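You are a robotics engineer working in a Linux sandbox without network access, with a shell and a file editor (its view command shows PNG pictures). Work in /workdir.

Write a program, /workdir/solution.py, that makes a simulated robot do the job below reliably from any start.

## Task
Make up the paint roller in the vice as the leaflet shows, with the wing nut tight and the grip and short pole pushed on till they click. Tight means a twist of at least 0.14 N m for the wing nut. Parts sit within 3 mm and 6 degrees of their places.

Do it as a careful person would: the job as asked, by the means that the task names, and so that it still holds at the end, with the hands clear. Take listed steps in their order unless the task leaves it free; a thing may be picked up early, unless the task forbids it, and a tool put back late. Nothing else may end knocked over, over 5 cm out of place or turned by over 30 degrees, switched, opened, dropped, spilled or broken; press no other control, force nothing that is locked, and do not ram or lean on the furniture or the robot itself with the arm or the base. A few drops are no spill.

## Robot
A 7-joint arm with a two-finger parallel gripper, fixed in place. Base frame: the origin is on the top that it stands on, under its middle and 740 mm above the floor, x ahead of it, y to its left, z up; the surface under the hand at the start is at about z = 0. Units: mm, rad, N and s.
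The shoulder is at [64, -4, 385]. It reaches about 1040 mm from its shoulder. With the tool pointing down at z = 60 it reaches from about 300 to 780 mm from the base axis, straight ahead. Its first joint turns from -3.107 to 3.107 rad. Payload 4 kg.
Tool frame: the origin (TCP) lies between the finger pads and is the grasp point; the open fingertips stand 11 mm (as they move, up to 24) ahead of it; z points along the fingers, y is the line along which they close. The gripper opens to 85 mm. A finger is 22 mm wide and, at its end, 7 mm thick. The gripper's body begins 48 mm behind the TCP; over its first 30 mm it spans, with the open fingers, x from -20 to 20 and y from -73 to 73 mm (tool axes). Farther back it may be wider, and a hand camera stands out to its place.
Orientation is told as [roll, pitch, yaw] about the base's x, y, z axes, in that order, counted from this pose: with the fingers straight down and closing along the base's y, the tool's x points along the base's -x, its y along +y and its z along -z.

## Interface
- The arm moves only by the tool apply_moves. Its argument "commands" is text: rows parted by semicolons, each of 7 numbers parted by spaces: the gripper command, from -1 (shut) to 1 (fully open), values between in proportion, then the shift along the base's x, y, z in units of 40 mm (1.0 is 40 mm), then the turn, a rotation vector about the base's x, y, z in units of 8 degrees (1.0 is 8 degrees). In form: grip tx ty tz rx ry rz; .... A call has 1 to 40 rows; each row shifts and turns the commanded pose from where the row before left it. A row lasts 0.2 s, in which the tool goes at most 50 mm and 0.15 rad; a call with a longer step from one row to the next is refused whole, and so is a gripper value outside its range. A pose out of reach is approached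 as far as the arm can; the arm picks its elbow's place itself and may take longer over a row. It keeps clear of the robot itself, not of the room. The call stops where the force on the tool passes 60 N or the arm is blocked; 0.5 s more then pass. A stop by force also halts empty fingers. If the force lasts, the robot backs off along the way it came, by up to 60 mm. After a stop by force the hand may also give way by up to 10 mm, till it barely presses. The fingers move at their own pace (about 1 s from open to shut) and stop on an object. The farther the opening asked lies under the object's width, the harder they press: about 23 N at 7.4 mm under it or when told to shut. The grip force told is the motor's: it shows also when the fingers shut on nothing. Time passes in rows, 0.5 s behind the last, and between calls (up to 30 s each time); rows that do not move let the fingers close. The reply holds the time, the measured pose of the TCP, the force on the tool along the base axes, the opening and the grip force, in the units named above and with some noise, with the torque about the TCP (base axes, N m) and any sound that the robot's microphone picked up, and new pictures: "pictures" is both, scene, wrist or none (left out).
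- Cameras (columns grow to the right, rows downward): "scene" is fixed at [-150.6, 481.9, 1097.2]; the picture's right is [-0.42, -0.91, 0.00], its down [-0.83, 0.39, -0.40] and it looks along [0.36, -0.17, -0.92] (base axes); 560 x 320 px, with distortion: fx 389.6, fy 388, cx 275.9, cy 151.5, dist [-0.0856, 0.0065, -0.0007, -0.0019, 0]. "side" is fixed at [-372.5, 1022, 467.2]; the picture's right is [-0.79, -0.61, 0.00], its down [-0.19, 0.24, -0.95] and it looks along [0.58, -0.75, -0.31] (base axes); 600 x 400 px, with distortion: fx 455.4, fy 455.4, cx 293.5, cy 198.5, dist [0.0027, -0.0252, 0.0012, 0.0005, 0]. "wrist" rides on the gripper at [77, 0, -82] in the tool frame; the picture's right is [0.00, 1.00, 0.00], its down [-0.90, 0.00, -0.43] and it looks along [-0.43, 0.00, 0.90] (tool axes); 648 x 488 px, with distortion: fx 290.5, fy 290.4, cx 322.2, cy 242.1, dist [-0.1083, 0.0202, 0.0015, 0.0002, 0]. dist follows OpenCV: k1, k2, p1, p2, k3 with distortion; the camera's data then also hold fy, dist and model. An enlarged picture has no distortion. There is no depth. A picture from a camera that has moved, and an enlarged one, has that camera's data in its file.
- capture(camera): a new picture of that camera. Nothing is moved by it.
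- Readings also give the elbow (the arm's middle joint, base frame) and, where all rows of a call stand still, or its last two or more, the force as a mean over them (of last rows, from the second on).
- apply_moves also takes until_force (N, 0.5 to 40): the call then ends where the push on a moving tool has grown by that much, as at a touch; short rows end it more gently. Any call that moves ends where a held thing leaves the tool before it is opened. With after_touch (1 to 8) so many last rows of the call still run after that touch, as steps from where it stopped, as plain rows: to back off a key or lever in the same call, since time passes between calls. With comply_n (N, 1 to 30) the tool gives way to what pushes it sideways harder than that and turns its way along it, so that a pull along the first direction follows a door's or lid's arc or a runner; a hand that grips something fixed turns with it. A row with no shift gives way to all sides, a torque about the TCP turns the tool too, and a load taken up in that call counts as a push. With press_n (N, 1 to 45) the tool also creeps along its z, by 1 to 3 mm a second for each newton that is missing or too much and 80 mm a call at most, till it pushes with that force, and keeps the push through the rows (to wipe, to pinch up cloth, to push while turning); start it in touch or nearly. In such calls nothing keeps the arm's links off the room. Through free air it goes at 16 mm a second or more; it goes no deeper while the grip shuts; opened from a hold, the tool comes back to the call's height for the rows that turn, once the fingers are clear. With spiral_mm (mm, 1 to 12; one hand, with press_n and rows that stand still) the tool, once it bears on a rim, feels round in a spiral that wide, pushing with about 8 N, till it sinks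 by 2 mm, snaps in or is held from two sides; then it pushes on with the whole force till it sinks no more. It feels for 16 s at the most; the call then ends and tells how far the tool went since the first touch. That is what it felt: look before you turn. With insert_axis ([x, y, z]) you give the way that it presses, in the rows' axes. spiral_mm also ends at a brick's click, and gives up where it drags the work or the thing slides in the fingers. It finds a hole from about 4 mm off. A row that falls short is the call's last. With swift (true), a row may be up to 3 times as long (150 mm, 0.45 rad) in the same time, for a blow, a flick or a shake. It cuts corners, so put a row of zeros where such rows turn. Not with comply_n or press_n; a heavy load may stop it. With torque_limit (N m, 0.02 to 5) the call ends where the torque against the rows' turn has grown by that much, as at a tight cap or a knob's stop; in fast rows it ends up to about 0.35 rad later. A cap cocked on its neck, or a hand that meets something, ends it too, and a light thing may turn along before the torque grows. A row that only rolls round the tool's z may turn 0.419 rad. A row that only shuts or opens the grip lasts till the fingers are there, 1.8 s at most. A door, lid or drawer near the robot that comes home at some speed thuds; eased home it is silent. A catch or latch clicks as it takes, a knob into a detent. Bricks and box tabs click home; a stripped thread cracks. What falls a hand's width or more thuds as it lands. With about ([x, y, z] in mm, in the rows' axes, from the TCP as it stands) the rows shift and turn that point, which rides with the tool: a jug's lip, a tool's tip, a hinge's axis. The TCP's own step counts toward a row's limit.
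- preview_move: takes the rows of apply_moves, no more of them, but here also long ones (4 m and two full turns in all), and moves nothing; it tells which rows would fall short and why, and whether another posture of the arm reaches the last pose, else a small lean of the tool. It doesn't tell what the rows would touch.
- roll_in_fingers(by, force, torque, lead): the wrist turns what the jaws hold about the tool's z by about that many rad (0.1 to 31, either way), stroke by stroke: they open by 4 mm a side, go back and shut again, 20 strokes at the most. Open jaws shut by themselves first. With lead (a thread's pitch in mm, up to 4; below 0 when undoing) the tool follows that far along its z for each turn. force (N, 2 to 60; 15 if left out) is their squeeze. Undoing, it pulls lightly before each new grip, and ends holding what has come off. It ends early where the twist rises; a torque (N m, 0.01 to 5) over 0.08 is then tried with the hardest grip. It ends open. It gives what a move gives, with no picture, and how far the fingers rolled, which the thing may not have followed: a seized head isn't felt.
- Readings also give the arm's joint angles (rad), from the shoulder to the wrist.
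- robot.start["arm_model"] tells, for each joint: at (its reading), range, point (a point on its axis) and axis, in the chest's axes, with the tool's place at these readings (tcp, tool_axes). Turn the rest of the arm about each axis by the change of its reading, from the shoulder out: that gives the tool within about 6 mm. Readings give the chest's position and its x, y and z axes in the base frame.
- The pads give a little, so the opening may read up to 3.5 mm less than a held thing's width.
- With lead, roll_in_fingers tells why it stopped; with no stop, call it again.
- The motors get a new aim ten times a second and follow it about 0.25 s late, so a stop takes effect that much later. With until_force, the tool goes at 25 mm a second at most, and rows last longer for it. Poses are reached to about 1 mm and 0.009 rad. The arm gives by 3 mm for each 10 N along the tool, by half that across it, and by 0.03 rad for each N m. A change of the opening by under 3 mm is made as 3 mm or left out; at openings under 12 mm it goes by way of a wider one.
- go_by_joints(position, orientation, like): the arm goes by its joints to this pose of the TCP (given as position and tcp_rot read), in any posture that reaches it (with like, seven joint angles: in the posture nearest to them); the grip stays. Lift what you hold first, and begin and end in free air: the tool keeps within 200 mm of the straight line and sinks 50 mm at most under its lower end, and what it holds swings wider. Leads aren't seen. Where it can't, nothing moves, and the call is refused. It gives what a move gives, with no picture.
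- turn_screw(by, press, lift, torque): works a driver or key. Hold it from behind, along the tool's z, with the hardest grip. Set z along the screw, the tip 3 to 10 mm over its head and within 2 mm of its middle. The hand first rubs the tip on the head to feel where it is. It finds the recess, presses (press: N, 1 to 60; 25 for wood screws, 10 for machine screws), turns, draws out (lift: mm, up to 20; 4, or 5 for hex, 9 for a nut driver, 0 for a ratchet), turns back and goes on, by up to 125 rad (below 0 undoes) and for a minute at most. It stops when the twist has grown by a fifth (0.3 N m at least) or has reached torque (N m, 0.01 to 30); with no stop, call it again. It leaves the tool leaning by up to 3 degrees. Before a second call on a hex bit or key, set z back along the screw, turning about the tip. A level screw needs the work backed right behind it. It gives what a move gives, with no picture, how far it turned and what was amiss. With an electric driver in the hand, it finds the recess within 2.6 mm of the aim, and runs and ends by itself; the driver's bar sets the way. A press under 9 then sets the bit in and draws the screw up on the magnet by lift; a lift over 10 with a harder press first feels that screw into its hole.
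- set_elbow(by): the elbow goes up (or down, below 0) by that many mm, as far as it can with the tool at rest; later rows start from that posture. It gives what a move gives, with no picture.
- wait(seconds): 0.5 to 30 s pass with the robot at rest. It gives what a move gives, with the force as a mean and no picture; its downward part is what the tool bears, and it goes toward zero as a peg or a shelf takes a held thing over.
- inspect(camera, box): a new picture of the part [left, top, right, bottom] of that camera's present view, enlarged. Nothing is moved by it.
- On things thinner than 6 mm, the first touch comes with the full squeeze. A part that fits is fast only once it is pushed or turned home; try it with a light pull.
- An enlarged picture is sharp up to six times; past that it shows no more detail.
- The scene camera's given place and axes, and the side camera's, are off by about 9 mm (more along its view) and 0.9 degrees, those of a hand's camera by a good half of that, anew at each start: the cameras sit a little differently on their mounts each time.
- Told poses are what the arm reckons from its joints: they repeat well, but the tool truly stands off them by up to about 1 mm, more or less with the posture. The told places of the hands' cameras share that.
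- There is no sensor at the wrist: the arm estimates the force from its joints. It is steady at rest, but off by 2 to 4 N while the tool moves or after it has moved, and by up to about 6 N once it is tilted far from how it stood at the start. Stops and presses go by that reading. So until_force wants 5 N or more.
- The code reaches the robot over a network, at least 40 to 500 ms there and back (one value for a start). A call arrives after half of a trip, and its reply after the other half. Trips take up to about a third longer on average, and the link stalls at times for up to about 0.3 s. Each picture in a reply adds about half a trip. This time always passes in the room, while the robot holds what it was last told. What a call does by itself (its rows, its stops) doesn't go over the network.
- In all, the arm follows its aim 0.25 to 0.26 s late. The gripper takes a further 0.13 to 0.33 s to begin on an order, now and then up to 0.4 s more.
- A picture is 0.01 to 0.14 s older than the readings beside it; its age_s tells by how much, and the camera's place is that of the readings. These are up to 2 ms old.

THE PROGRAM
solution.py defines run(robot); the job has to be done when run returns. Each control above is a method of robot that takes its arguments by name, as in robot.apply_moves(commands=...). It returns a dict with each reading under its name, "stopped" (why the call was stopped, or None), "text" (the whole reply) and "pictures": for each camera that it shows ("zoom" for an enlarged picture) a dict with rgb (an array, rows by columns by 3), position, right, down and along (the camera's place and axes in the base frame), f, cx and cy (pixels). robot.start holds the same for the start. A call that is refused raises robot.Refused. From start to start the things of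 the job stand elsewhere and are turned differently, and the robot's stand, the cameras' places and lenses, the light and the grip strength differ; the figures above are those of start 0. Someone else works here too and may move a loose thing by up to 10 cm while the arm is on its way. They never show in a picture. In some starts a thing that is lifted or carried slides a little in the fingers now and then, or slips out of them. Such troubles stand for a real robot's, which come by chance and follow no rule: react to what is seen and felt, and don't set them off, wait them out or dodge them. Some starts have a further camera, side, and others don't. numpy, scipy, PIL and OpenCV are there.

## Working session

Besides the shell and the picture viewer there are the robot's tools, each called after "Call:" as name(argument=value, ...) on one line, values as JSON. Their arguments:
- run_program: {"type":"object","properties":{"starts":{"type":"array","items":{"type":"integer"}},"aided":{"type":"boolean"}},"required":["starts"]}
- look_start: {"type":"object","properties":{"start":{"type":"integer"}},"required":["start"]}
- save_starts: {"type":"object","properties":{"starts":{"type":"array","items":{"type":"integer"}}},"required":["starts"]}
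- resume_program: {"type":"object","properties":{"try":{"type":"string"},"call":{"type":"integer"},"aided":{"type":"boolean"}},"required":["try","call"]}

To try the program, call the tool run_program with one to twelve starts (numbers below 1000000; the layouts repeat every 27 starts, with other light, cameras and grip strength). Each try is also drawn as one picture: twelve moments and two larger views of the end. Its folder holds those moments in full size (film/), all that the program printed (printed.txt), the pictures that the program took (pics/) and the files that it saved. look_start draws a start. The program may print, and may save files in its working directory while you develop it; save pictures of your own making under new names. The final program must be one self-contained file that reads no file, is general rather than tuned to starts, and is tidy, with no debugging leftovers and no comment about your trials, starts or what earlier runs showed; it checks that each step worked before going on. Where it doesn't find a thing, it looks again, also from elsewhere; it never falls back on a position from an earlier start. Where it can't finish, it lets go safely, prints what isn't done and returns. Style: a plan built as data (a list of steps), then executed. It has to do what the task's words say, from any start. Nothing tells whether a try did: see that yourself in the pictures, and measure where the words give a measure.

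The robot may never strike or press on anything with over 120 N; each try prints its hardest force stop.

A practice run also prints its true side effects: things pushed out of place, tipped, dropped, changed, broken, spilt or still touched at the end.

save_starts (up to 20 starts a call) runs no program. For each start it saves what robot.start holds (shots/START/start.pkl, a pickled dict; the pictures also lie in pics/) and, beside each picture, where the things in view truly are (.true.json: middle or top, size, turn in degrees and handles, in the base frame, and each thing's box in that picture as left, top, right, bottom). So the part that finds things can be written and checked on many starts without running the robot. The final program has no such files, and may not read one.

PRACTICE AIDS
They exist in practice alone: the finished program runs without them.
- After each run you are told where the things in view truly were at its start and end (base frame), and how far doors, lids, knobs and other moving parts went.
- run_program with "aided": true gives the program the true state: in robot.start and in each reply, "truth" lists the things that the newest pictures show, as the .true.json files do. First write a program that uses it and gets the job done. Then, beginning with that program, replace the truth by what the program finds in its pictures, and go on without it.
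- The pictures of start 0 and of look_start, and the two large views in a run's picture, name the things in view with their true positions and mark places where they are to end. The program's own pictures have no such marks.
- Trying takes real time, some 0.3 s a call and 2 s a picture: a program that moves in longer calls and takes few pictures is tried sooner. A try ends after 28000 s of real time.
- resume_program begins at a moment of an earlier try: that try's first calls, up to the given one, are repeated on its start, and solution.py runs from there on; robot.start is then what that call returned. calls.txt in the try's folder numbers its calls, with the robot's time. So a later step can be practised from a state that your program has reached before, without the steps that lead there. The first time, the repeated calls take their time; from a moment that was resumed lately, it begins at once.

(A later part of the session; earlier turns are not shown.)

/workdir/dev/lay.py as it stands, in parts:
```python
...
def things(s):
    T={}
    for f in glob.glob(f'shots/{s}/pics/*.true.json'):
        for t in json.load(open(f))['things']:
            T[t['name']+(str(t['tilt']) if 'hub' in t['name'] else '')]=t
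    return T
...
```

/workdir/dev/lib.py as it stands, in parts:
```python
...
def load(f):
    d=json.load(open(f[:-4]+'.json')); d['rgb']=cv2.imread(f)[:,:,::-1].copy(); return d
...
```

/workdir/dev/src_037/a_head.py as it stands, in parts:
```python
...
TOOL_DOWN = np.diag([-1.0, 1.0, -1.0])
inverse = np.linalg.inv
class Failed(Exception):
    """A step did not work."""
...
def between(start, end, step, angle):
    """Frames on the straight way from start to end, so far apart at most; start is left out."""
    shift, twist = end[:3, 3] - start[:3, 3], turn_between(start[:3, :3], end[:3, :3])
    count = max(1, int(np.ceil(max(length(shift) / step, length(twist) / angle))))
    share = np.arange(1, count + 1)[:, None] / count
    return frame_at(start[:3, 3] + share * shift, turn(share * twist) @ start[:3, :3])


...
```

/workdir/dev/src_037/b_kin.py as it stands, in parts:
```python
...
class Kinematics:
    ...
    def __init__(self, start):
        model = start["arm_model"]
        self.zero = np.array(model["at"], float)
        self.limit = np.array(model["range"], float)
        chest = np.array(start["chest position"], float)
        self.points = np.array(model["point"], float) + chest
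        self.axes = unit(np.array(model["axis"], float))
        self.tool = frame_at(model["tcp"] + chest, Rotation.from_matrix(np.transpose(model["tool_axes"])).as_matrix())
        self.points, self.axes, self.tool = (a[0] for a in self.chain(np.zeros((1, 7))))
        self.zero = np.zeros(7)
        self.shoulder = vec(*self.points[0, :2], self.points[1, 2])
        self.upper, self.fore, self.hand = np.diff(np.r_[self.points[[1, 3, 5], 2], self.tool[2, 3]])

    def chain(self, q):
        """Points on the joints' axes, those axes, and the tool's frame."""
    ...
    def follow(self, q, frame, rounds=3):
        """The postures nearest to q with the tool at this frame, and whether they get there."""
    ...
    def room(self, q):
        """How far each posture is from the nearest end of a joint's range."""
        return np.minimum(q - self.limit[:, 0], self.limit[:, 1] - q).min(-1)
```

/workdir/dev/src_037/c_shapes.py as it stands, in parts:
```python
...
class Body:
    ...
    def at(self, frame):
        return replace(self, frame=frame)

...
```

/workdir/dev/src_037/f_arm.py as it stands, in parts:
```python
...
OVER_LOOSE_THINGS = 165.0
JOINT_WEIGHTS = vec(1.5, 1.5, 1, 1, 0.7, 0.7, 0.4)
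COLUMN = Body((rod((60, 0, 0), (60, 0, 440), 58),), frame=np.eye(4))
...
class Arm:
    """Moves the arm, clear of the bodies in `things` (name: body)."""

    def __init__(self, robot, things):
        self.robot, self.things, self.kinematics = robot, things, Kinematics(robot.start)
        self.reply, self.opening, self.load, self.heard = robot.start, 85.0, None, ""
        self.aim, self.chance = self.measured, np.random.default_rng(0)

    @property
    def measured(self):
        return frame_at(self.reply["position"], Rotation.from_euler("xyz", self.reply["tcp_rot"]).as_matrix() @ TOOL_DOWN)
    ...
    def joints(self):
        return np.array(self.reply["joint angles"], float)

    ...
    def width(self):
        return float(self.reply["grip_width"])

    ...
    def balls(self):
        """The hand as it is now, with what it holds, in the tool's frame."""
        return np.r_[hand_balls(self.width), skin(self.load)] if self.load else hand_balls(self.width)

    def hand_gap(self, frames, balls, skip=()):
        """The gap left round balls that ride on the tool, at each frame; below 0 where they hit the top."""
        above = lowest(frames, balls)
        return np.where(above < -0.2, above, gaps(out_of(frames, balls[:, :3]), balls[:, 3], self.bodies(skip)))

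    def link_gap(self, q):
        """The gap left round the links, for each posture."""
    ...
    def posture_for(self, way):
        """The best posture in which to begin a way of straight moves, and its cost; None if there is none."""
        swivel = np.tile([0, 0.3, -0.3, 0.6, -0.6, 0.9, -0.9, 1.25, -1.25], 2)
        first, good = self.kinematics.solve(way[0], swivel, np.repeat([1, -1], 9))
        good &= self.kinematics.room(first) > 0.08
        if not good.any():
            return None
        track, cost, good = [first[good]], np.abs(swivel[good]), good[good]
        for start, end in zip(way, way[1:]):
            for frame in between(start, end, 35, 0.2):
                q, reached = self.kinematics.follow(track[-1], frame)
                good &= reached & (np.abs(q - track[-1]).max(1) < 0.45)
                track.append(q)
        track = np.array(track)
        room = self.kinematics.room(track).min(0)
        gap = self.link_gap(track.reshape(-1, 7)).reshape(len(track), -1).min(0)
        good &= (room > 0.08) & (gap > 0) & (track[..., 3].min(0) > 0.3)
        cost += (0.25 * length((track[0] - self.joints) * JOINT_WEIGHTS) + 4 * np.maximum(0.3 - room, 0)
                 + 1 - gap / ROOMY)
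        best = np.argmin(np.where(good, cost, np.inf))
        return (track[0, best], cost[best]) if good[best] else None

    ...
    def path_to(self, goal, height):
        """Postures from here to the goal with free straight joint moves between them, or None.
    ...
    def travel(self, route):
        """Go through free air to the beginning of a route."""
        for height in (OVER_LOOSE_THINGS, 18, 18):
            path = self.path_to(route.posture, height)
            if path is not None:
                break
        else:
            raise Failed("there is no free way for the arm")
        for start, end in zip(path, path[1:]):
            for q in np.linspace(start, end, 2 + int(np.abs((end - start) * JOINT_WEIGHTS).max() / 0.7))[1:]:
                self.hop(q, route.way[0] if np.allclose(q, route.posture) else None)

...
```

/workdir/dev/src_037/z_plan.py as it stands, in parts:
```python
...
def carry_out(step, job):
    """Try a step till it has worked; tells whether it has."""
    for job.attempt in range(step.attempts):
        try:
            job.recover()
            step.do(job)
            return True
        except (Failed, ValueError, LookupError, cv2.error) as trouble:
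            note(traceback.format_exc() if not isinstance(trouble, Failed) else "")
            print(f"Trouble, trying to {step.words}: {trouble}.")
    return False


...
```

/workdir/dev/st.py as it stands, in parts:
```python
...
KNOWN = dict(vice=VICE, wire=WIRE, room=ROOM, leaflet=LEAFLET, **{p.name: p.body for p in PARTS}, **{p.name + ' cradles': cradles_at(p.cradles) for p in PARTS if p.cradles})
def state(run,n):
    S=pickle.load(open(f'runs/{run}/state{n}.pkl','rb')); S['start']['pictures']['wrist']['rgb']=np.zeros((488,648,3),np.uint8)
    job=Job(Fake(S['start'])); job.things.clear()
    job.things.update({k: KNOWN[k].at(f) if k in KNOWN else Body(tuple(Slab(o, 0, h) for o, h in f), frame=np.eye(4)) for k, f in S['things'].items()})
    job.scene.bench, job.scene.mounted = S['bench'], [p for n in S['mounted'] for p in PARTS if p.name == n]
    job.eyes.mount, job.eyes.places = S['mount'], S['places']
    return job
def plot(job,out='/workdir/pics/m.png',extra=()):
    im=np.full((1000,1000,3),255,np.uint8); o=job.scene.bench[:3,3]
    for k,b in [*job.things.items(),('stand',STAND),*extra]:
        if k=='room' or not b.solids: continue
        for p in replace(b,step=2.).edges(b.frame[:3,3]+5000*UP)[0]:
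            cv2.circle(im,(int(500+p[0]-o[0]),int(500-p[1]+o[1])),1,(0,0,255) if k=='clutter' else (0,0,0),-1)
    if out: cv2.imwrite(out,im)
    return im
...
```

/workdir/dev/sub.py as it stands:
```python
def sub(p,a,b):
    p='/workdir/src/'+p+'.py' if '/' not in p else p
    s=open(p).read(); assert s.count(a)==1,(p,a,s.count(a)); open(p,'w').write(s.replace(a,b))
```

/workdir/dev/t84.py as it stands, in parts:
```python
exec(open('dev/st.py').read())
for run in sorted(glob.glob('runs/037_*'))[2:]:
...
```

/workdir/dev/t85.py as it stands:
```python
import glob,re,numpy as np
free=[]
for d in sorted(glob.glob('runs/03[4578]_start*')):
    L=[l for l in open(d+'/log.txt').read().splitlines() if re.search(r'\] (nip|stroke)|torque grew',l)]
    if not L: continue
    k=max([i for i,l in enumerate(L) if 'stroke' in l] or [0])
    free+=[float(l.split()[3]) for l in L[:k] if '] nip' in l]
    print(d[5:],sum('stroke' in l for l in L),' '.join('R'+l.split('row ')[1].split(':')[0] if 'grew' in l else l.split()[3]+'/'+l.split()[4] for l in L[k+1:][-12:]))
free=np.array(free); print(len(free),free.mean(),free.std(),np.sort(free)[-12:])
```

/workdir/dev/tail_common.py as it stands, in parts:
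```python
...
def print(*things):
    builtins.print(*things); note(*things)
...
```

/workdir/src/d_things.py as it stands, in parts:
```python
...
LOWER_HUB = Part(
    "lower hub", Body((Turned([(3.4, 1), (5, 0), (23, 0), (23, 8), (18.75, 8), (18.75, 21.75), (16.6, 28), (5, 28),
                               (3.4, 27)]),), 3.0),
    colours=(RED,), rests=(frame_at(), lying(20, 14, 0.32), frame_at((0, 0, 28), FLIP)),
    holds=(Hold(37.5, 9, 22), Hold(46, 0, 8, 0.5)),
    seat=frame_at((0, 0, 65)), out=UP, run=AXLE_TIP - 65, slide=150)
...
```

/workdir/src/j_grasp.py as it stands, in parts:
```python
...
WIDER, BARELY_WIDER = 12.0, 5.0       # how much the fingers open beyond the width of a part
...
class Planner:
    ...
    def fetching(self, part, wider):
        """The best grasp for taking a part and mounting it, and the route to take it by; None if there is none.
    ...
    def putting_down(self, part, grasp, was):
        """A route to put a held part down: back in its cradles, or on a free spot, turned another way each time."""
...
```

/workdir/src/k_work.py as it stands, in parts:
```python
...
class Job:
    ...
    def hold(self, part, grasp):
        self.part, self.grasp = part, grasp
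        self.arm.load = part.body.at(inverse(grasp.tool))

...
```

Call:
run_program(starts=[148,164,166,167,168,169,170,171,172,173,174,175], aided=true)

```text
start 148: the program ran to its end; ended at 1546 s after 685 calls; force stops 0; side effects: none; picture: runs/039_start148/film.png
truly, at the start (base frame, mm): spacer bush middle [228.0, 439.0, 5.0], turned -32.0 degrees; roller hub middle [212.0, 366.0, 14.0], turned -63.0 degrees; fleece sleeve middle [432.0, 640.0, 75.0], turned 63.0 degrees; roller hub middle [272.0, 592.0, 14.0], turned 130.0 degrees; wing nut middle [339.0, 524.0, 7.0], turned -80.0 degrees; roller grip middle [201.0, 208.0, 30.0], turned -177.0 degrees; short click pole middle [406.0, 55.0, 30.0], turned 180.0 degrees; leaflet middle [554.0, 289.0, 133.0], turned -89.0 degrees
truly, at the end (base frame, mm): spacer bush middle [310.0, 401.0, 60.0], turned 115.0 degrees; roller hub middle [309.0, 400.0, 79.0], turned -21.0 degrees; fleece sleeve middle [309.0, 400.0, 148.0], turned -17.0 degrees; roller hub middle [309.0, 400.0, 217.0], turned -150.0 degrees; wing nut middle [310.0, 400.0, 243.0], turned -165.0 degrees; roller grip middle [310.0, 229.0, 148.0], turned 0.0 degrees; short click pole middle [310.0, 22.0, 148.0], turned 179.0 degrees
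truly, parts that move: right window turns from 0 (shut) to 40 (open) degrees: 0 at the start, 0 to 0 on the way, 0 at the end
The roller is made up.

start 164: the program ran to its end; ended at 1696 s after 729 calls; force stops 0; side effects: none; picture: runs/039_start164/film.png
truly, at the start (base frame, mm): spacer bush middle [68.0, 421.0, 5.0], turned 136.0 degrees; roller hub middle [192.0, 515.0, 14.0], turned 88.0 degrees; fleece sleeve middle [413.0, 606.0, 75.0], turned 39.0 degrees; roller hub middle [214.0, 709.0, 14.0], turned 71.0 degrees; wing nut middle [273.0, 630.0, 7.0], turned 129.0 degrees; roller grip middle [201.0, 308.0, 30.0], turned -177.0 degrees; short click pole middle [406.0, 155.0, 30.0], turned 180.0 degrees; leaflet middle [558.0, 337.0, 133.0], turned -87.0 degrees
truly, at the end (base frame, mm): spacer bush middle [311.0, 500.0, 60.0], turned -39.0 degrees; roller hub middle [310.0, 500.0, 79.0], turned 102.0 degrees; fleece sleeve middle [311.0, 500.0, 148.0], turned -149.0 degrees; roller hub middle [311.0, 500.0, 217.0], turned -129.0 degrees; wing nut middle [310.0, 500.0, 243.0], turned -150.0 degrees; roller grip middle [310.0, 329.0, 148.0], turned 178.0 degrees; short click pole middle [310.0, 122.0, 147.0], turned 178.0 degrees
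truly, parts that move: right window turns from 0 (shut) to 40 (open) degrees: 0 at the start, 0 to 0 on the way, 0 at the end
Trouble, trying to push the grip on till it clicks: a move ended early: stopped in row 6: the held thing left the tool; the commanded pose is now the measured one.
The roller is made up.

start 166: the program ran to its end; ended at 1406 s after 661 calls; force stops 0; side effects: none; picture: runs/039_start166/film.png
truly, at the start (base frame, mm): spacer bush middle [417.0, 269.0, 5.0], turned -98.0 degrees; roller hub middle [181.0, -19.0, 14.0], turned -46.0 degrees; fleece sleeve middle [362.0, 166.0, 75.0], turned -68.0 degrees; roller hub middle [189.0, 148.0, 14.0], turned 98.0 degrees; wing nut middle [511.0, 63.0, 7.0], turned -93.0 degrees; roller grip middle [419.0, -136.0, 30.0], turned -132.0 degrees; short click pole middle [672.0, -98.0, 30.0], turned -135.0 degrees
truly, at the end (base frame, mm): spacer bush middle [360.0, 78.0, 60.0], turned 162.0 degrees; fleece sleeve middle [361.0, 77.0, 148.0], turned -72.0 degrees; roller hub middle [361.0, 78.0, 217.0], turned 134.0 degrees; wing nut middle [361.0, 78.0, 243.0], turned 14.0 degrees; roller grip middle [481.0, -43.0, 148.0], turned -136.0 degrees; short click pole middle [628.0, -189.0, 148.0], turned -136.0 degrees
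The roller is made up.

start 167: the program ran to its end; ended at 1483 s after 722 calls; force stops 0; side effects: none; picture: runs/039_start167/film.png
truly, at the start (base frame, mm): spacer bush middle [351.0, 547.0, 5.0], turned 132.0 degrees; roller hub middle [399.0, 479.0, 14.0], turned -67.0 degrees; fleece sleeve middle [226.0, 458.0, 75.0], turned -96.0 degrees; roller hub middle [298.0, 628.0, 14.0], turned 73.0 degrees; wing nut middle [298.0, 519.0, 7.0], turned -88.0 degrees; roller grip middle [201.0, 208.0, 30.0], turned -177.0 degrees; short click pole middle [406.0, 55.0, 30.0], turned -180.0 degrees
truly, at the end (base frame, mm): spacer bush middle [310.0, 401.0, 60.0], turned -149.0 degrees; roller hub middle [309.0, 400.0, 79.0], turned 171.0 degrees; fleece sleeve middle [309.0, 400.0, 148.0], turned 109.0 degrees; roller hub middle [309.0, 401.0, 217.0], turned 78.0 degrees; wing nut middle [310.0, 400.0, 243.0], turned -150.0 degrees; roller grip middle [310.0, 229.0, 148.0], turned 0.0 degrees; short click pole middle [310.0, 22.0, 148.0], turned 179.0 degrees
The roller is made up.

start 168: the program ran to its end; ended at 1449 s after 648 calls; force stops 0; side effects: none; picture: runs/039_start168/film.png
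truly, at the start (base frame, mm): spacer bush middle [34.0, 506.0, 5.0], turned 17.0 degrees; roller hub middle [132.0, 688.0, 14.0], turned -65.0 degrees; fleece sleeve middle [356.0, 687.0, 75.0], turned -123.0 degrees; roller hub middle [146.0, 606.0, 14.0], turned 118.0 degrees; wing nut middle [124.0, 536.0, 7.0], turned 21.0 degrees; roller grip middle [101.0, 308.0, 30.0], turned -177.0 degrees; short click pole middle [306.0, 155.0, 30.0], turned 180.0 degrees
truly, at the end (base frame, mm): spacer bush middle [210.0, 501.0, 60.0], turned 67.0 degrees; roller hub middle [210.0, 500.0, 79.0], turned -155.0 degrees; fleece sleeve middle [210.0, 500.0, 148.0], turned 27.0 degrees; roller hub middle [210.0, 500.0, 217.0], turned -103.0 degrees; wing nut middle [210.0, 500.0, 243.0], turned -164.0 degrees; roller grip middle [210.0, 329.0, 148.0], turned 179.0 degrees; short click pole middle [210.0, 122.0, 148.0], turned 180.0 degrees; leaflet middle [440.0, 327.0, 133.0], turned -90.0 degrees
truly, parts that move: right window turns from 0 (shut) to 40 (open) degrees: 0 at the start, 0 to 0 on the way, 0 at the end
The roller is made up.

start 169: the program ran to its end; ended at 1356 s after 647 calls; force stops 0; side effects: none; picture: runs/039_start169/film.png
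truly, at the start (base frame, mm): spacer bush middle [185.0, 374.0, 5.0], turned 160.0 degrees; roller hub middle [505.0, 634.0, 14.0], turned 91.0 degrees; fleece sleeve middle [406.0, 405.0, 75.0], turned 97.0 degrees; roller hub middle [404.0, 555.0, 14.0], turned 116.0 degrees; wing nut middle [304.0, 621.0, 7.0], turned 126.0 degrees; roller grip middle [201.0, 208.0, 30.0], turned -177.0 degrees; short click pole middle [406.0, 55.0, 30.0], turned 180.0 degrees; leaflet middle [564.0, 234.0, 133.0], turned -91.0 degrees
truly, at the end (base frame, mm): spacer bush middle [310.0, 400.0, 60.0], turned -100.0 degrees; roller hub middle [310.0, 400.0, 79.0], turned 74.0 degrees; fleece sleeve middle [310.0, 401.0, 148.0], turned 15.0 degrees; roller hub middle [309.0, 400.0, 217.0], turned -164.0 degrees; wing nut middle [310.0, 400.0, 243.0], turned -165.0 degrees; roller grip middle [310.0, 229.0, 148.0], turned 0.0 degrees; short click pole middle [310.0, 22.0, 148.0], turned 179.0 degrees
The roller is made up.

start 170: the program ran to its end; ended at 1537 s after 698 calls; force stops 0; side effects: none; picture: runs/039_start170/film.png
truly, at the start (base frame, mm): spacer bush middle [464.0, 668.0, 5.0], turned 72.0 degrees; roller hub middle [236.0, 570.0, 14.0], turned -63.0 degrees; fleece sleeve middle [408.0, 401.0, 75.0], turned -168.0 degrees; roller hub middle [313.0, 646.0, 14.0], turned 116.0 degrees; wing nut middle [65.0, 478.0, 7.0], turned -162.0 degrees; roller grip middle [201.0, 308.0, 30.0], turned -177.0 degrees; short click pole middle [406.0, 155.0, 30.0], turned 180.0 degrees
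truly, at the end (base frame, mm): spacer bush middle [311.0, 500.0, 60.0], turned 2.0 degrees; roller hub middle [311.0, 500.0, 79.0], turned -152.0 degrees; fleece sleeve middle [311.0, 500.0, 148.0], turned 37.0 degrees; roller hub middle [311.0, 500.0, 217.0], turned 120.0 degrees; wing nut middle [310.0, 500.0, 243.0], turned -165.0 degrees; roller grip middle [310.0, 329.0, 148.0], turned 179.0 degrees; short click pole middle [310.0, 122.0, 148.0], turned 179.0 degrees
The roller is made up.

start 171: the program ran to its end; ended at 1417 s after 676 calls; force stops 0; side effects: none; picture: runs/039_start171/film.png
truly, at the start (base frame, mm): spacer bush middle [440.0, 277.0, 5.0], turned 83.0 degrees; roller hub middle [314.0, 296.0, 14.0], turned -137.0 degrees; fleece sleeve middle [406.0, 98.0, 75.0], turned 160.0 degrees; roller hub middle [249.0, 378.0, 14.0], turned 122.0 degrees; wing nut middle [279.0, 501.0, 7.0], turned 83.0 degrees; roller grip middle [201.0, 8.0, 30.0], turned -177.0 degrees; short click pole middle [406.0, -145.0, 30.0], turned 180.0 degrees; candle bulb middle [342.0, 517.0, 32.0], turned 90.0 degrees; candle tube middle [205.0, 560.0, 21.0], turned 90.0 degrees; candle bulb middle [342.0, 573.0, 32.0], turned 90.0 degrees; candle bulb middle [398.0, 517.0, 32.0], turned 90.0 degrees; candle tube middle [205.0, 620.0, 21.0], turned 90.0 degrees; candle bulb middle [398.0, 573.0, 32.0], turned 90.0 degrees; glass dish middle [290.0, 645.0, 7.0], turned 90.0 degrees; candle tube middle [205.0, 680.0, 21.0], turned 90.0 degrees
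truly, at the end (base frame, mm): spacer bush middle [310.0, 200.0, 60.0], turned 138.0 degrees; roller hub middle [309.0, 200.0, 79.0], turned -102.0 degrees; fleece sleeve middle [309.0, 200.0, 148.0], turned 110.0 degrees; roller hub middle [309.0, 200.0, 217.0], turned -129.0 degrees; wing nut middle [310.0, 200.0, 243.0], turned -165.0 degrees; roller grip middle [310.0, 29.0, 148.0], turned 0.0 degrees; short click pole middle [310.0, -178.0, 148.0], turned 179.0 degrees
truly, parts that move: right window turns from 0 (shut) to 40 (open) degrees: 0 at the start, 0 to 0 on the way, 0 at the end
The roller is made up.

start 172: the program ran to its end; ended at 1559 s after 700 calls; force stops 0; side effects: none; picture: runs/039_start172/film.png
truly, at the start (base frame, mm): spacer bush middle [479.0, 160.0, 5.0], turned 23.0 degrees; roller hub middle [753.0, 78.0, 14.0], turned 0.0 degrees; fleece sleeve middle [395.0, 289.0, 75.0], turned -70.0 degrees; roller hub middle [636.0, 196.0, 14.0], turned 26.0 degrees; wing nut middle [440.0, 32.0, 7.0], turned 171.0 degrees; roller grip middle [359.0, 75.0, 30.0], turned 138.0 degrees; short click pole middle [397.0, -178.0, 30.0], turned 135.0 degrees
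truly, at the end (base frame, mm): spacer bush middle [573.0, 134.0, 60.0], turned 53.0 degrees; roller hub middle [573.0, 134.0, 79.0], turned -26.0 degrees; fleece sleeve middle [573.0, 134.0, 148.0], turned 165.0 degrees; roller hub middle [573.0, 134.0, 217.0], turned 71.0 degrees; wing nut middle [573.0, 134.0, 243.0], turned 180.0 degrees; roller grip middle [452.0, 13.0, 148.0], turned 134.0 degrees; short click pole middle [306.0, -133.0, 148.0], turned 134.0 degrees; leaflet middle [615.0, -176.0, 133.0], turned -133.0 degrees
truly, parts that move: right window turns from 0 (shut) to 40 (open) degrees: 0 at the start, 0 to 0 on the way, 0 at the end
Trouble, trying to put the wing nut on the axle: the wing nut cannot be mounted as it is held.
Trouble, trying to put the wing nut on the axle: the wing nut lies a little differently now.
The roller is made up.

start 173: the program ran to its end; ended at 1489 s after 713 calls; force stops 0; side effects: none; picture: runs/039_start173/film.png
truly, at the start (base frame, mm): 
truly, at the end (base frame, mm): spacer bush middle [310.0, 451.0, 60.0], turned -135.0 degrees; roller hub middle [310.0, 451.0, 79.0], turned 77.0 degrees; fleece sleeve middle [310.0, 451.0, 148.0], turned 142.0 degrees; roller hub middle [310.0, 451.0, 217.0], turned -138.0 degrees; wing nut middle [310.0, 450.0, 243.0], turned -165.0 degrees; roller grip middle [310.0, 279.0, 148.0], turned 179.0 degrees; short click pole middle [310.0, 72.0, 148.0], turned 180.0 degrees; leaflet middle [546.0, 322.0, 133.0], turned -87.0 degrees
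The roller is made up.

start 174: the program ran to its end; ended at 1622 s after 463 calls; force stops 0; side effects: none; picture: runs/039_start174/film.png
truly, at the start (base frame, mm): 
truly, at the end (base frame, mm): 
Trouble, trying to put the lower hub on the axle: a move ended early: the held thing left the tool; the commanded pose is now the measured one.
Trouble, trying to put the lower hub on the axle: a move ended early: the held thing left the tool; the commanded pose is now the measured one.
Trouble, trying to put the lower hub on the axle: the lower hub cannot be mounted as it is held.
Trouble, trying to put the lower hub on the axle: there is no free way for the arm.
Trouble, trying to put the lower hub on the axle: there is no free way for the arm.
Trouble, trying to put the lower hub on the axle: there is no free way for the arm.
Trouble, trying to put the lower hub on the axle: there is no free way for the arm.
Trouble, trying to put the lower hub on the axle: there is no free way for the arm.
Trouble, trying to put the lower hub on the axle: there is no free way for the arm.
Trouble, trying to put the lower hub on the axle: there is no free way for the arm.
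Trouble, trying to put the lower hub on the axle: there is no free way for the arm.
Trouble, trying to put the lower hub on the axle: there is no free way for the arm.
Not done: put the lower hub on the axle; put the sleeve on the lower hub; put the upper hub in the sleeve; put the wing nut on the axle; tighten the wing nut; push the grip on till it clicks; push the pole in till it clicks.

start 175: the program ran to its end; ended at 1508 s after 641 calls; force stops 0; side effects: none; picture: runs/039_start175/film.png
truly, at the start (base frame, mm): spacer bush middle [228.0, 439.0, 5.0], turned -32.0 degrees; roller hub middle [212.0, 366.0, 14.0], turned -63.0 degrees; fleece sleeve middle [432.0, 640.0, 75.0], turned 63.0 degrees; roller hub middle [272.0, 592.0, 14.0], turned 130.0 degrees; wing nut middle [339.0, 524.0, 7.0], turned -80.0 degrees; roller grip middle [201.0, 208.0, 30.0], turned -177.0 degrees; short click pole middle [406.0, 55.0, 30.0], turned 180.0 degrees; leaflet middle [554.0, 289.0, 133.0], turned -89.0 degrees
truly, at the end (base frame, mm): spacer bush middle [310.0, 401.0, 60.0], turned -38.0 degrees; roller hub middle [310.0, 401.0, 79.0], turned -142.0 degrees; fleece sleeve middle [310.0, 401.0, 148.0], turned 133.0 degrees; roller hub middle [310.0, 401.0, 217.0], turned -180.0 degrees; wing nut middle [310.0, 400.0, 243.0], turned -149.0 degrees; roller grip middle [310.0, 229.0, 148.0], turned 0.0 degrees; short click pole middle [310.0, 22.0, 148.0], turned 179.0 degrees
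The roller is made up.
```

```bash
cd /workdir; python3 dev/t85.py >/dev/null; sed -i "s/03\[4578\]/039/; s/\[-12:\]/[-7:]/" dev/t85.py; python3 dev/t85.py; awk '/==== step 4/{f=1} f' runs/039_start174/log.txt | grep -v "^\[[0-9]*s c[0-9]*\] $" | cut -c1-200 | head -80
```

```text
039_start148 12 -0.01/13.2 R5 0.11/13.2 0.25/13.2 0.57/13.6 0.8/14.0
039_start164 12 0.01/13.1 R5 0.14/13.1 0.34/13.7 0.63/13.7 0.78/14.4
039_start166 12 0.19/13.3 R6 0.14/13.3 0.56/13.3 0.85/13.7
039_start167 12 0.49/13.3 0.42/13.3 0.29/13.3 R5 0.29/13.3 0.64/13.3 0.85/13.7
039_start168 12 0.23/12.8 R6 0.43/13.6 0.74/13.9
039_start169 12 0.16/13.3 R6 0.2/13.3 0.57/13.5 0.79/14.0
039_start170 12 0.08/13.3 R6 0.31/13.5 0.53/13.5 0.85/14.0
039_start171 12 0.35/13.3 0.37/13.3 0.39/13.3 0.27/13.3 R4 0.41/13.7 0.71/13.7
039_start172 12 0.07/13.3 R5 0.08/13.3 0.5/13.3 0.77/13.3
039_start173 12 0.22/13.3 R6 0.03/13.3 0.55/13.3 0.84/13.6
039_start175 12 0.11/13.2 R6 0.17/13.2 0.42/13.2 0.84/13.6
1954 0.015122824974411465 0.11331250553648099 [0.34 0.35 0.36 0.36 0.37 0.38 0.43]
[882s c194] ==== step 4 put the lower hub on the axle t 606.6
[900s c194] take lower hub [[-0.64 -0.   -0.77] [15.96 -0.   31.15]] [ 0.    0.   56.38] 2.84
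[909s c202] confirm lower hub [150.62 484.45  13.16] [-0.7   0.36 -0.84] 0.0 0.72
          show 17 [150.62 484.45  13.16] []
[915s c211] shut 37.1 [ 0.13  0.26 -0.52] [ 1.19 -1.61 -1.03]
[917s c213] bring 1.31 [261.08 400.28  65.  ]
[919s c214]     go_by_joints the held thing left the tool; the commanded pose is now the measured o None [168.1, 478.6, 133.8] [2.3, -0.1, 0.8]
[919s c214] Trouble, trying to put the lower hub on the axle: a move ended early: the held thing left the tool; the commanded pose is now the measured one.
[927s c224] seat lower hub [-0.17  1.19 41.64] [-0.  0.  1.] 0.06
          show 18 [260.88 401.57 120.64] []
[968s c257] examine sleeve [293.76 498.79  75.  ] [0. 0. 1.] 0.66 [0.46]
          show 19 [293.76 498.79  75.  ] []
[996s c266] examine pole [357.19  55.04  30.  ] [ 0. -1.  0.] 0.6 [0.58, 0.27, 0.15, 0.12, 0.1, 0.09]
          show 20 [357.19  55.04  30.  ] []
[1012s c274] examine grip [151.01 207.78  30.  ] [ 0. -1.  0.] 0.67 [0.53, 0.16, 0.14, 0.14, 0.14, 0.13]
          show 21 [151.01 207.78  30.  ] []
[1026s c283] examine lower hub [204.14 566.76  14.  ] [-0. -0. -1.] 0.76 [0.48, 0.12, 0.12, 0.12, 0.11, 0.11]
          show 22 [204.14 566.76  14.  ] []
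[1040s c291] examine upper hub [136.34 498.88  14.  ] [0. 0. 1.] 0.65 [0.46, 0.06, 0.05, 0.05, 0.04, 0.03]
          show 23 [136.34 498.88  14.  ] []
[1063s c299] examine wing nut [346.25 437.26   7.  ] [ 0.02 -1.    0.  ] 0.63 [0.51, 0.51, 0.46, 0.1, 0.1, 0.09]
          show 24 [346.25 437.26   7.  ] []
[1070s c299] take lower hub [[-0.64 -0.   -0.77] [15.96 -0.   31.15]] [ 0.    0.   56.38] 2.63
[1079s c307] confirm lower hub [135.56 496.97  13.03] [-0.78 -1.91 -0.97] 0.0 0.69
          show 25 [135.56 496.97  13.03] []
[1085s c316] shut 36.4 [-0.66 -0.93 -0.56] [-0.8  -2.16  0.65]
[1087s c318] bring 1.47 [261.08 400.28  65.  ]
[1091s c320]     go_by_joints the held thing left the tool; the commanded pose is now the measured o thud [18.1, 511.3, 210.7] [1.1, -1.8, -0.7]
[1091s c320] Trouble, trying to put the lower hub on the axle: a move ended early: the held thing left the tool; the commanded pose is now the measured one.
[1097s c330] seat lower hub [-0.12  0.25  8.15] [-0.  0.  1.] 0.07
          show 26 [260.96 400.56  87.15] []
[1137s c364] examine sleeve [293.77 498.83  75.  ] [0. 0. 1.] 0.66 [0.34]
          show 27 [293.77 498.83  75.  ] []
[1158s c372] examine pole [357.14  54.91  30.  ] [ 0. -1.  0.] 0.58 [0.52, 0.26, 0.09, 0.08, 0.07, 0.04]
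          show 28 [357.14  54.91  30.  ] []
[1178s c381] examine grip [151.52 207.44  30.  ] [ 0.01 -1.    0.  ] 0.53 [0.29, 0.16, 0.14, 0.11, 0.08, 0.08]
          show 29 [151.52 207.44  30.  ] []
[1192s c389] examine lower hub [204.5  566.76  14.  ] [-0. -0. -1.] 0.71 [0.54, 0.12, 0.12, 0.12, 0.11, 0.11]
          show 30 [204.5  566.76  14.  ] []
[1204s c396] examine upper hub [ -1.16 499.49  14.  ] [-0. -0. -1.] 0.58 [0.57, 0.1, 0.1, 0.1, 0.1, 0.09]
          show 31 [ -1.16 499.49  14.  ] []
[1237s c405] examine wing nut [345.95 437.13   7.  ] [ 0.02 -1.    0.  ] 0.61 [0.49, 0.49, 0.41, 0.09, 0.09, 0.09]
          show 32 [345.95 437.13   7.  ] []
[1255s c405] take lower hub [[ 0.34 -0.    0.94] [-1.37 -0.    5.24]] [-0.    0.   56.88] 2.3
[1262s c411] confirm lower hub [ -1.74 499.85  13.22] [-0.58  0.36 -0.78] 0.0 0.73
          show 33 [ -1.74 499.85  13.22] []
[1267s c420] shut 45.7 [ 0.58 -0.2   0.08] [ 0.62 -1.2  -2.15]
[1269s c422] Trouble, trying to put the lower hub on the axle: the lower hub cannot be mounted as it is held.
[1327s c439] take lower hub [[-0.77 -0.   -0.64] [15.87  0.   31.24]] [-6.67  4.36 82.71] 5.22
[1360s c441] Trouble, trying to put the lower hub on the axle: there is no free way for the arm.
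[1394s c441] take lower hub [[-0.77 -0.   -0.64] [15.87  0.   31.24]] [-6.67  4.36 82.71] 5.22
[1425s c443] Trouble, trying to put the lower hub on the axle: there is no free way for the arm.
[1456s c443] take lower hub [[-0.77 -0.   -0.64] [15.87  0.   31.24]] [-6.67  4.36 82.71] 5.22
[1486s c445] Trouble, trying to put the lower hub on the axle: there is no free way for the arm.
[1516s c445] take lower hub [[-0.77 -0.   -0.64] [15.87  0.   31.24]] [-6.67  4.36 82.71] 5.22
[1541s c447] Trouble, trying to put the lower hub on the axle: there is no free way for the arm.
[1572s c447] take lower hub [[-0.77 -0.   -0.64] [15.87  0.   31.24]] [-6.67  4.36 82.71] 5.22
[1596s c449] Trouble, trying to put the lower hub on the axle: there is no free way for the arm.
[1627s c449] take lower hub [[-0.77 -0.   -0.64] [15.87  0.   31.24]] [-6.67  4.36 82.71] 5.22
[1650s c451] Trouble, trying to put the lower hub on the axle: there is no free way for the arm.
[1680s c451] take lower hub [[-0.77 -0.   -0.64] [15.87  0.   31.24]] [-6.67  4.36 82.71] 5.22
[1708s c453] Trouble, trying to put the lower hub on the axle: there is no free way for the arm.
[1735s c453] take lower hub [[-0.77 -0.   -0.64] [15.87  0.   31.24]] [-6.67  4.36 82.71] 5.22
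[1761s c455] Trouble, trying to put the lower hub on the axle: there is no free way for the arm.
[1790s c455] take lower hub [[-0.77 -0.   -0.64] [15.87  0.   31.24]] [-6.67  4.36 82.71] 5.22
[1814s c457] Trouble, trying to put the lower hub on the axle: there is no free way for the arm.
[1814s c457] ==== step 11 let go and take the hand clear t 1594.7
[1820s c463] Not done: put the lower hub on the axle; put the sleeve on the lower hub; put the upper hub in the sleeve; put the wing nut on the axle; tighten the wing nut; push the grip on till it cli
[1820s c463] end t 1622.2
```

View /workdir/runs/039_start174/film.png

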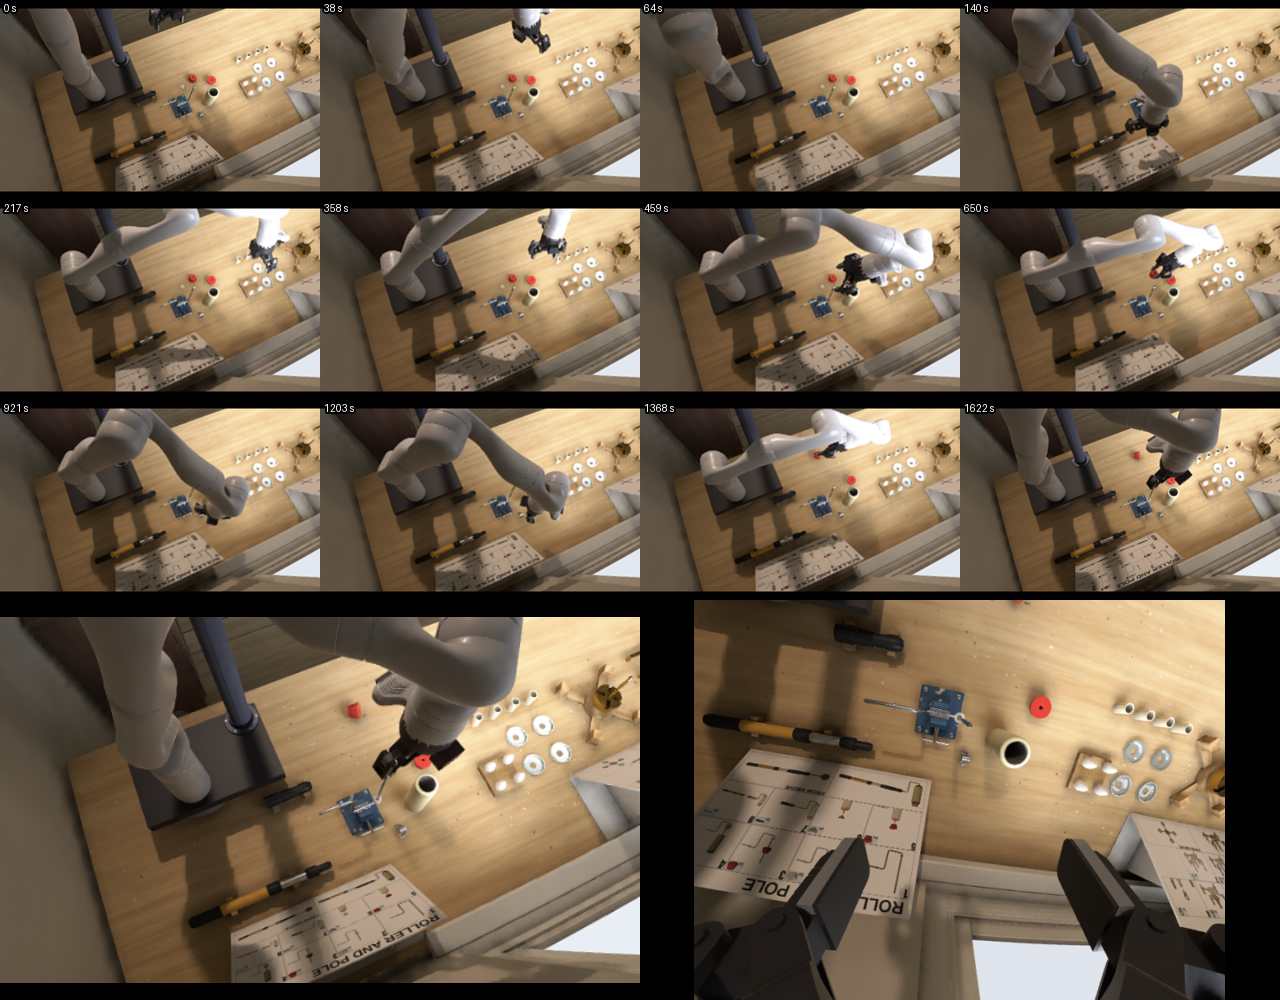

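```bash
cd /workdir; cat > dev/t86.py <<'E'
exec(open('dev/st.py').read())
import time
run='039_start174'; job=state(run,4); d=pickle.load(open(f'runs/{run}/show033.pkl','rb'))
job.things.pop('lower hub')
for k,f in d['things'].items():
    if k in KNOWN: job.things[k]=KNOWN[k].at(f)
job.things['lower hub']=LOWER_HUB.body.at(d['frame']); arm=job.arm
def setq(q):
    T=arm.kinematics.chain(q[None])[2][0]; arm.reply=dict(arm.reply,**{'joint angles':q.tolist(),'position':T[:3,3].tolist(),'tcp_rot':Rotation.from_matrix(T[:3,:3]@TOOL_DOWN).as_euler('xyz').tolist()}); arm.aim=T
def endq(route,frames):
    q=route.posture[None]
    for a,b in zip([route.way[0],*frames],frames):
        for f in between(a,b,35,.2): q=arm.kinematics.follow(q,f)[0]
    return q[0]
g,r=job.planner.fetching(LOWER_HUB,WIDER); print(inverse(g.tool)[:3,2:].T,r.cost)
was=job.things.pop('lower hub').frame
for trial in range(4):
    job.things.pop('lower hub',None)
    setq(endq(r,r.way[1:])); job.hold(LOWER_HUB,g); arm.reply['grip_width']=46
    p=job.planner.putting_down(LOWER_HUB,g,was); there=p.way[2]
    job.things['lower hub']=LOWER_HUB.body.at(there@arm.load.frame); arm.load=None; job.grasp=None
    setq(endq(p,[p.way[1],p.way[2],p.way[1],p.way[0]])); arm.reply['grip_width']=58
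    g2,r2=job.planner.fetching(LOWER_HUB,WIDER); arm.reply['grip_width']=g2.width+WIDER
    ends=np.array([arm.joints,r2.posture]); T=arm.kinematics.chain(ends)[2]
    t=time.time(); paths=[arm.path_to(r2.posture,h) for h in (165,18)]
    print('put at',job.things['lower hub'].middle,'take',inverse(g2.tool)[:3,2:].T.round(1).tolist(),round(r2.cost,2),'\n q',ends,'\n hand',arm.hand_gap(T,arm.balls()),'link',arm.link_gap(ends),[None if x is None else len(x) for x in paths],round(time.time()-t),T[1,:3,2:].T)
plot(job)
E
python3 dev/t86.py; cat src/b_kin.py
```

```text
[[ 0.17 -0.    0.98]
 [-0.69 -0.    5.06]] 2.2421133610780126
put at [  1.   429.43  20.  ] take [[-0.8, -0.0, -0.6], [3.1, 0.0, 11.6]] 4.83 
 q [[ 1.25  1.31  0.    1.15 -0.62  1.62  2.71]
 [ 2.77  1.2   0.62  1.94 -2.41 -0.58  0.55]] 
 hand [25. 25.] link [25.    5.63] [None, None] 23 [[  0.74   0.43  -0.52]
 [  2.59 430.35 104.88]]
put at [  0.75 519.43  20.  ] take [[1.0, -0.0, -0.2], [-21.3, -0.0, 20.0]] 4.07 
 q [[ 1.26  1.17  0.    2.31  0.74 -1.32  0.26]
 [ 1.53  1.36 -0.62  0.66  0.55  1.76  0.17]] 
 hand [25. 25.] link [25.   14.96] [4, 3] 2 [[  0.09  -0.49  -0.87]
 [  2.7  537.18 113.36]]
put at [  0.75 519.43  20.  ] take [[1.0, -0.0, -0.2], [-21.3, -0.0, 20.0]] 4.07 
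 q [[ 1.26  1.17  0.    2.31  0.74 -1.32  0.26]
 [ 1.53  1.36 -0.62  0.66  0.55  1.76  0.17]] 
 hand [25. 25.] link [25.   14.96] [4, 3] 3 [[  0.09  -0.49  -0.87]
 [  2.7  537.18 113.36]]
put at [  0.92 459.43  20.  ] take [[-0.8, -0.0, -0.6], [3.1, 0.0, 11.6]] 5.04 
 q [[ 1.26  1.36  0.    1.   -0.64  1.7   2.64]
 [ 2.86  1.34  0.89  1.87  0.2   0.48 -2.06]] 
 hand [25. 25.] link [25.   18.76] [None, None] 17 [[  0.74   0.43  -0.52]
 [  2.51 460.35 104.88]]


# ---------------------------------------------------------------- kinematics

class Kinematics:
    """The arm's chain, from robot.start. All methods work on stacks of postures."""

    def __init__(self, start):
        model = start["arm_model"]
        self.zero = np.array(model["at"], float)
        self.limit = np.array(model["range"], float)
        chest = np.array(start["chest position"], float)
        self.points = np.array(model["point"], float) + chest
        self.axes = unit(np.array(model["axis"], float))
        self.tool = frame_at(model["tcp"] + chest, Rotation.from_matrix(np.transpose(model["tool_axes"])).as_matrix())
        self.points, self.axes, self.tool = (a[0] for a in self.chain(np.zeros((1, 7))))
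        self.zero = np.zeros(7)
        self.shoulder = vec(*self.points[0, :2], self.points[1, 2])
        self.upper, self.fore, self.hand = np.diff(np.r_[self.points[[1, 3, 5], 2], self.tool[2, 3]])

    def chain(self, q):
        """Points on the joints' axes, those axes, and the tool's frame."""
        rot, shift = np.tile(np.eye(3), (len(q), 1, 1)), np.zeros((len(q), 3))
        points, axes = [], []
        for point, axis, angle in zip(self.points, self.axes, (q - self.zero).T):
            points.append(rot @ point + shift)
            axes.append(rot @ axis)
            rot = rot @ turn(angle[:, None] * axis)
            shift = points[-1] - rot @ point
        return np.stack(points, 1), np.stack(axes, 1), frame_at(shift, rot) @ self.tool

    def follow(self, q, frame, rounds=3):
        """The postures nearest to q with the tool at this frame, and whether they get there."""
        for left in range(rounds, -1, -1):
            points, axes, tool = self.chain(q)
            tcp = tool[:, :3, 3]
            error = np.c_[(frame[..., :3, 3] - tcp) / 1000, turn_between(tool[:, :3, :3], frame[..., :3, :3])]
            if left:
                jac = np.concatenate([np.cross(axes, tcp[:, None] - points) / 1000, axes], -1)
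                square = jac.transpose(0, 2, 1) @ jac + 1e-5 * np.eye(6)
                q = q + np.clip((jac @ np.linalg.solve(square, error[..., None]))[..., 0], -0.5, 0.5)
        return q, np.abs(error).max(-1) < 0.002

    def solve(self, frame, swivel, flip):
        """Postures with the elbow swung by swivel from upright; flip (1 or -1) is the wrist's bend."""
        reach = frame[:3, 3] - self.hand * frame[:3, 2] - self.shoulder
        line, span = unit(reach), length(reach)
        along = (span ** 2 + self.upper ** 2 - self.fore ** 2) / (2 * span)
        out = turn(np.outer(swivel, line)) @ unit(UP - line * line[2])
        upper = unit(line * along + out * np.sqrt(max(self.upper ** 2 - along ** 2, 1.0)))
        q = np.zeros((len(swivel), 7))
        q[:, 0], q[:, 1] = bearing(upper.T), np.arccos(upper[:, 2])
        rot = turn(q[:, :1] * UP) @ turn(q[:, 1:2] * Y)
        for joint, link, sign in ((2, unit(reach - self.upper * upper), 1), (4, frame[None, :3, 2], flip)):
            local = (link[:, None] @ rot)[:, 0].T
            q[:, joint], q[:, joint + 1] = -bearing(sign * local), sign * np.arccos(np.clip(local[2], -1, 1))
            rot = rot @ turn(-q[:, joint, None] * UP) @ turn(q[:, joint + 1, None] * Y)
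        rest = rot.transpose(0, 2, 1) @ frame[:3, :3] @ self.tool[:3, :3].T
        q[:, 6] = -bearing(rest[:, :, 0].T)
        return self.follow(q, frame)

    def room(self, q):
        """How far each posture is from the nearest end of a joint's range."""
        return np.minimum(q - self.limit[:, 0], self.limit[:, 1] - q).min(-1)
```

```bash
cd /workdir; python3 - <<'E'
exec(open('dev/sub.py').read())
sub('f_arm','''JOINT_WEIGHTS = ''','''MAST_BEARING = 2.1      # the first joint cannot swing past the mast on the robot's stand
JOINT_WEIGHTS = ''')
sub('f_arm','''    """Moves the arm, clear of the bodies in `things` (name: body)."""
''','''    """Moves the arm, clear of the bodies in `things` (name: body); `barred` holds postures it has found no way to."""
''')
sub('f_arm','''        self.aim, self.chance = self.measured, np.random.default_rng(0)
''','''        self.aim, self.chance, self.barred = self.measured, np.random.default_rng(0), []
''')
sub('f_arm','''        good &= self.kinematics.room(first) > 0.08
        if not good.any():''','''        good &= (self.kinematics.room(first) > 0.08) & (first[:, 0] < MAST_BEARING)
        for barred in self.barred:
            good &= np.abs(first - barred)[:, :5].max(1) > 0.4
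        if not good.any():''')
sub('f_arm','''            raise Failed("there is no free way for the arm")
''','''            self.barred.append(route.posture)
            raise Failed("there is no free way for the arm")
''')
sub('z_plan','''    for job.attempt in range(step.attempts):
''','''    job.arm.barred.clear()
    for job.attempt in range(step.attempts):
''')
E
sed -i 's/range(4):/range(8):/' dev/t86.py; python3 dev/t86.py
```

```text
[[ 0.17 -0.    0.98]
 [-0.69 -0.    5.06]] 2.2421133610780126
put at [  1.   429.43  20.  ] take [[-0.9, -0.0, -0.3], [3.8, 0.0, 10.4]] 4.16 
 q [[ 1.25  1.31  0.    1.15 -0.62  1.62  2.71]
 [ 1.53  1.21 -0.99  1.99 -1.53 -1.56  0.24]] 
 hand [25. 25.] link [25.   16.46] [4, 4] 2 [[  0.54   0.31  -0.78]
 [  4.39 431.39 107.47]]
put at [  0.75 519.43  20.  ] take [[1.0, -0.0, -0.2], [-21.3, -0.0, 20.0]] 4.07 
 q [[ 1.26  1.17  0.    2.31  0.74 -1.32  0.26]
 [ 1.53  1.36 -0.62  0.66  0.55  1.76  0.17]] 
 hand [25. 25.] link [25.   14.96] [4, 3] 2 [[  0.09  -0.49  -0.87]
 [  2.7  537.18 113.36]]
put at [  0.75 519.43  20.  ] take [[1.0, -0.0, -0.2], [-21.3, -0.0, 20.0]] 4.07 
 q [[ 1.26  1.17  0.    2.31  0.74 -1.32  0.26]
 [ 1.53  1.36 -0.62  0.66  0.55  1.76  0.17]] 
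 hand [25. 25.] link [25.   14.96] [4, 3] 2 [[  0.09  -0.49  -0.87]
 [  2.7  537.18 113.36]]
put at [  0.92 459.43  20.  ] take [[-0.9, -0.0, -0.3], [3.8, 0.0, 10.4]] 3.98 
 q [[ 1.26  1.36  0.    1.   -0.64  1.7   2.64]
 [ 1.47  1.2  -0.99  2.1  -1.33 -1.53  0.11]] 
 hand [25. 25.] link [25. 25.] [4, 4] 2 [[  0.45   0.45  -0.77]
 [  9.39 453.54 112.25]]
put at [  0.92 459.43  20.  ] take [[-0.9, -0.0, -0.3], [3.8, 0.0, 10.4]] 3.98 
 q [[ 1.26  1.36  0.    1.   -0.64  1.7   2.64]
 [ 1.47  1.2  -0.99  2.1  -1.33 -1.53  0.11]] 
 hand [25. 25.] link [25. 25.] [4, 4] 1 [[  0.45   0.45  -0.77]
 [  9.39 453.54 112.25]]
put at [  0.75 519.43  20.  ] take [[1.0, -0.0, -0.2], [-21.3, -0.0, 20.0]] 4.07 
 q [[ 1.26  1.17  0.    2.31  0.74 -1.32  0.26]
 [ 1.53  1.36 -0.62  0.66  0.55  1.76  0.17]] 
 hand [25. 25.] link [25.   14.96] [4, 3] 2 [[  0.09  -0.49  -0.87]
 [  2.7  537.18 113.36]]
put at [  0.83 489.43  20.  ] take [[0.9, -0.0, -0.3], [-3.8, -0.0, 10.4]] 4.37 
 q [[ 1.22  1.21  0.    2.39  0.75 -1.4   0.35]
 [ 1.6   1.34 -0.62  0.83  0.68  1.79 -0.  ]] 
 hand [25. 25.] link [25.    4.02] [5, 4] 2 [[  0.31  -0.54  -0.78]
 [  2.79 486.04 107.47]]
put at [  0.75 519.43  20.  ] take [[1.0, -0.0, -0.2], [-21.3, -0.0, 20.0]] 4.07 
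 q [[ 1.26  1.17  0.    2.31  0.74 -1.32  0.26]
 [ 1.53  1.36 -0.62  0.66  0.55  1.76  0.17]] 
 hand [25. 25.] link [25.   14.96] [4, 3] 2 [[  0.09  -0.49  -0.87]
 [  2.7  537.18 113.36]]
```

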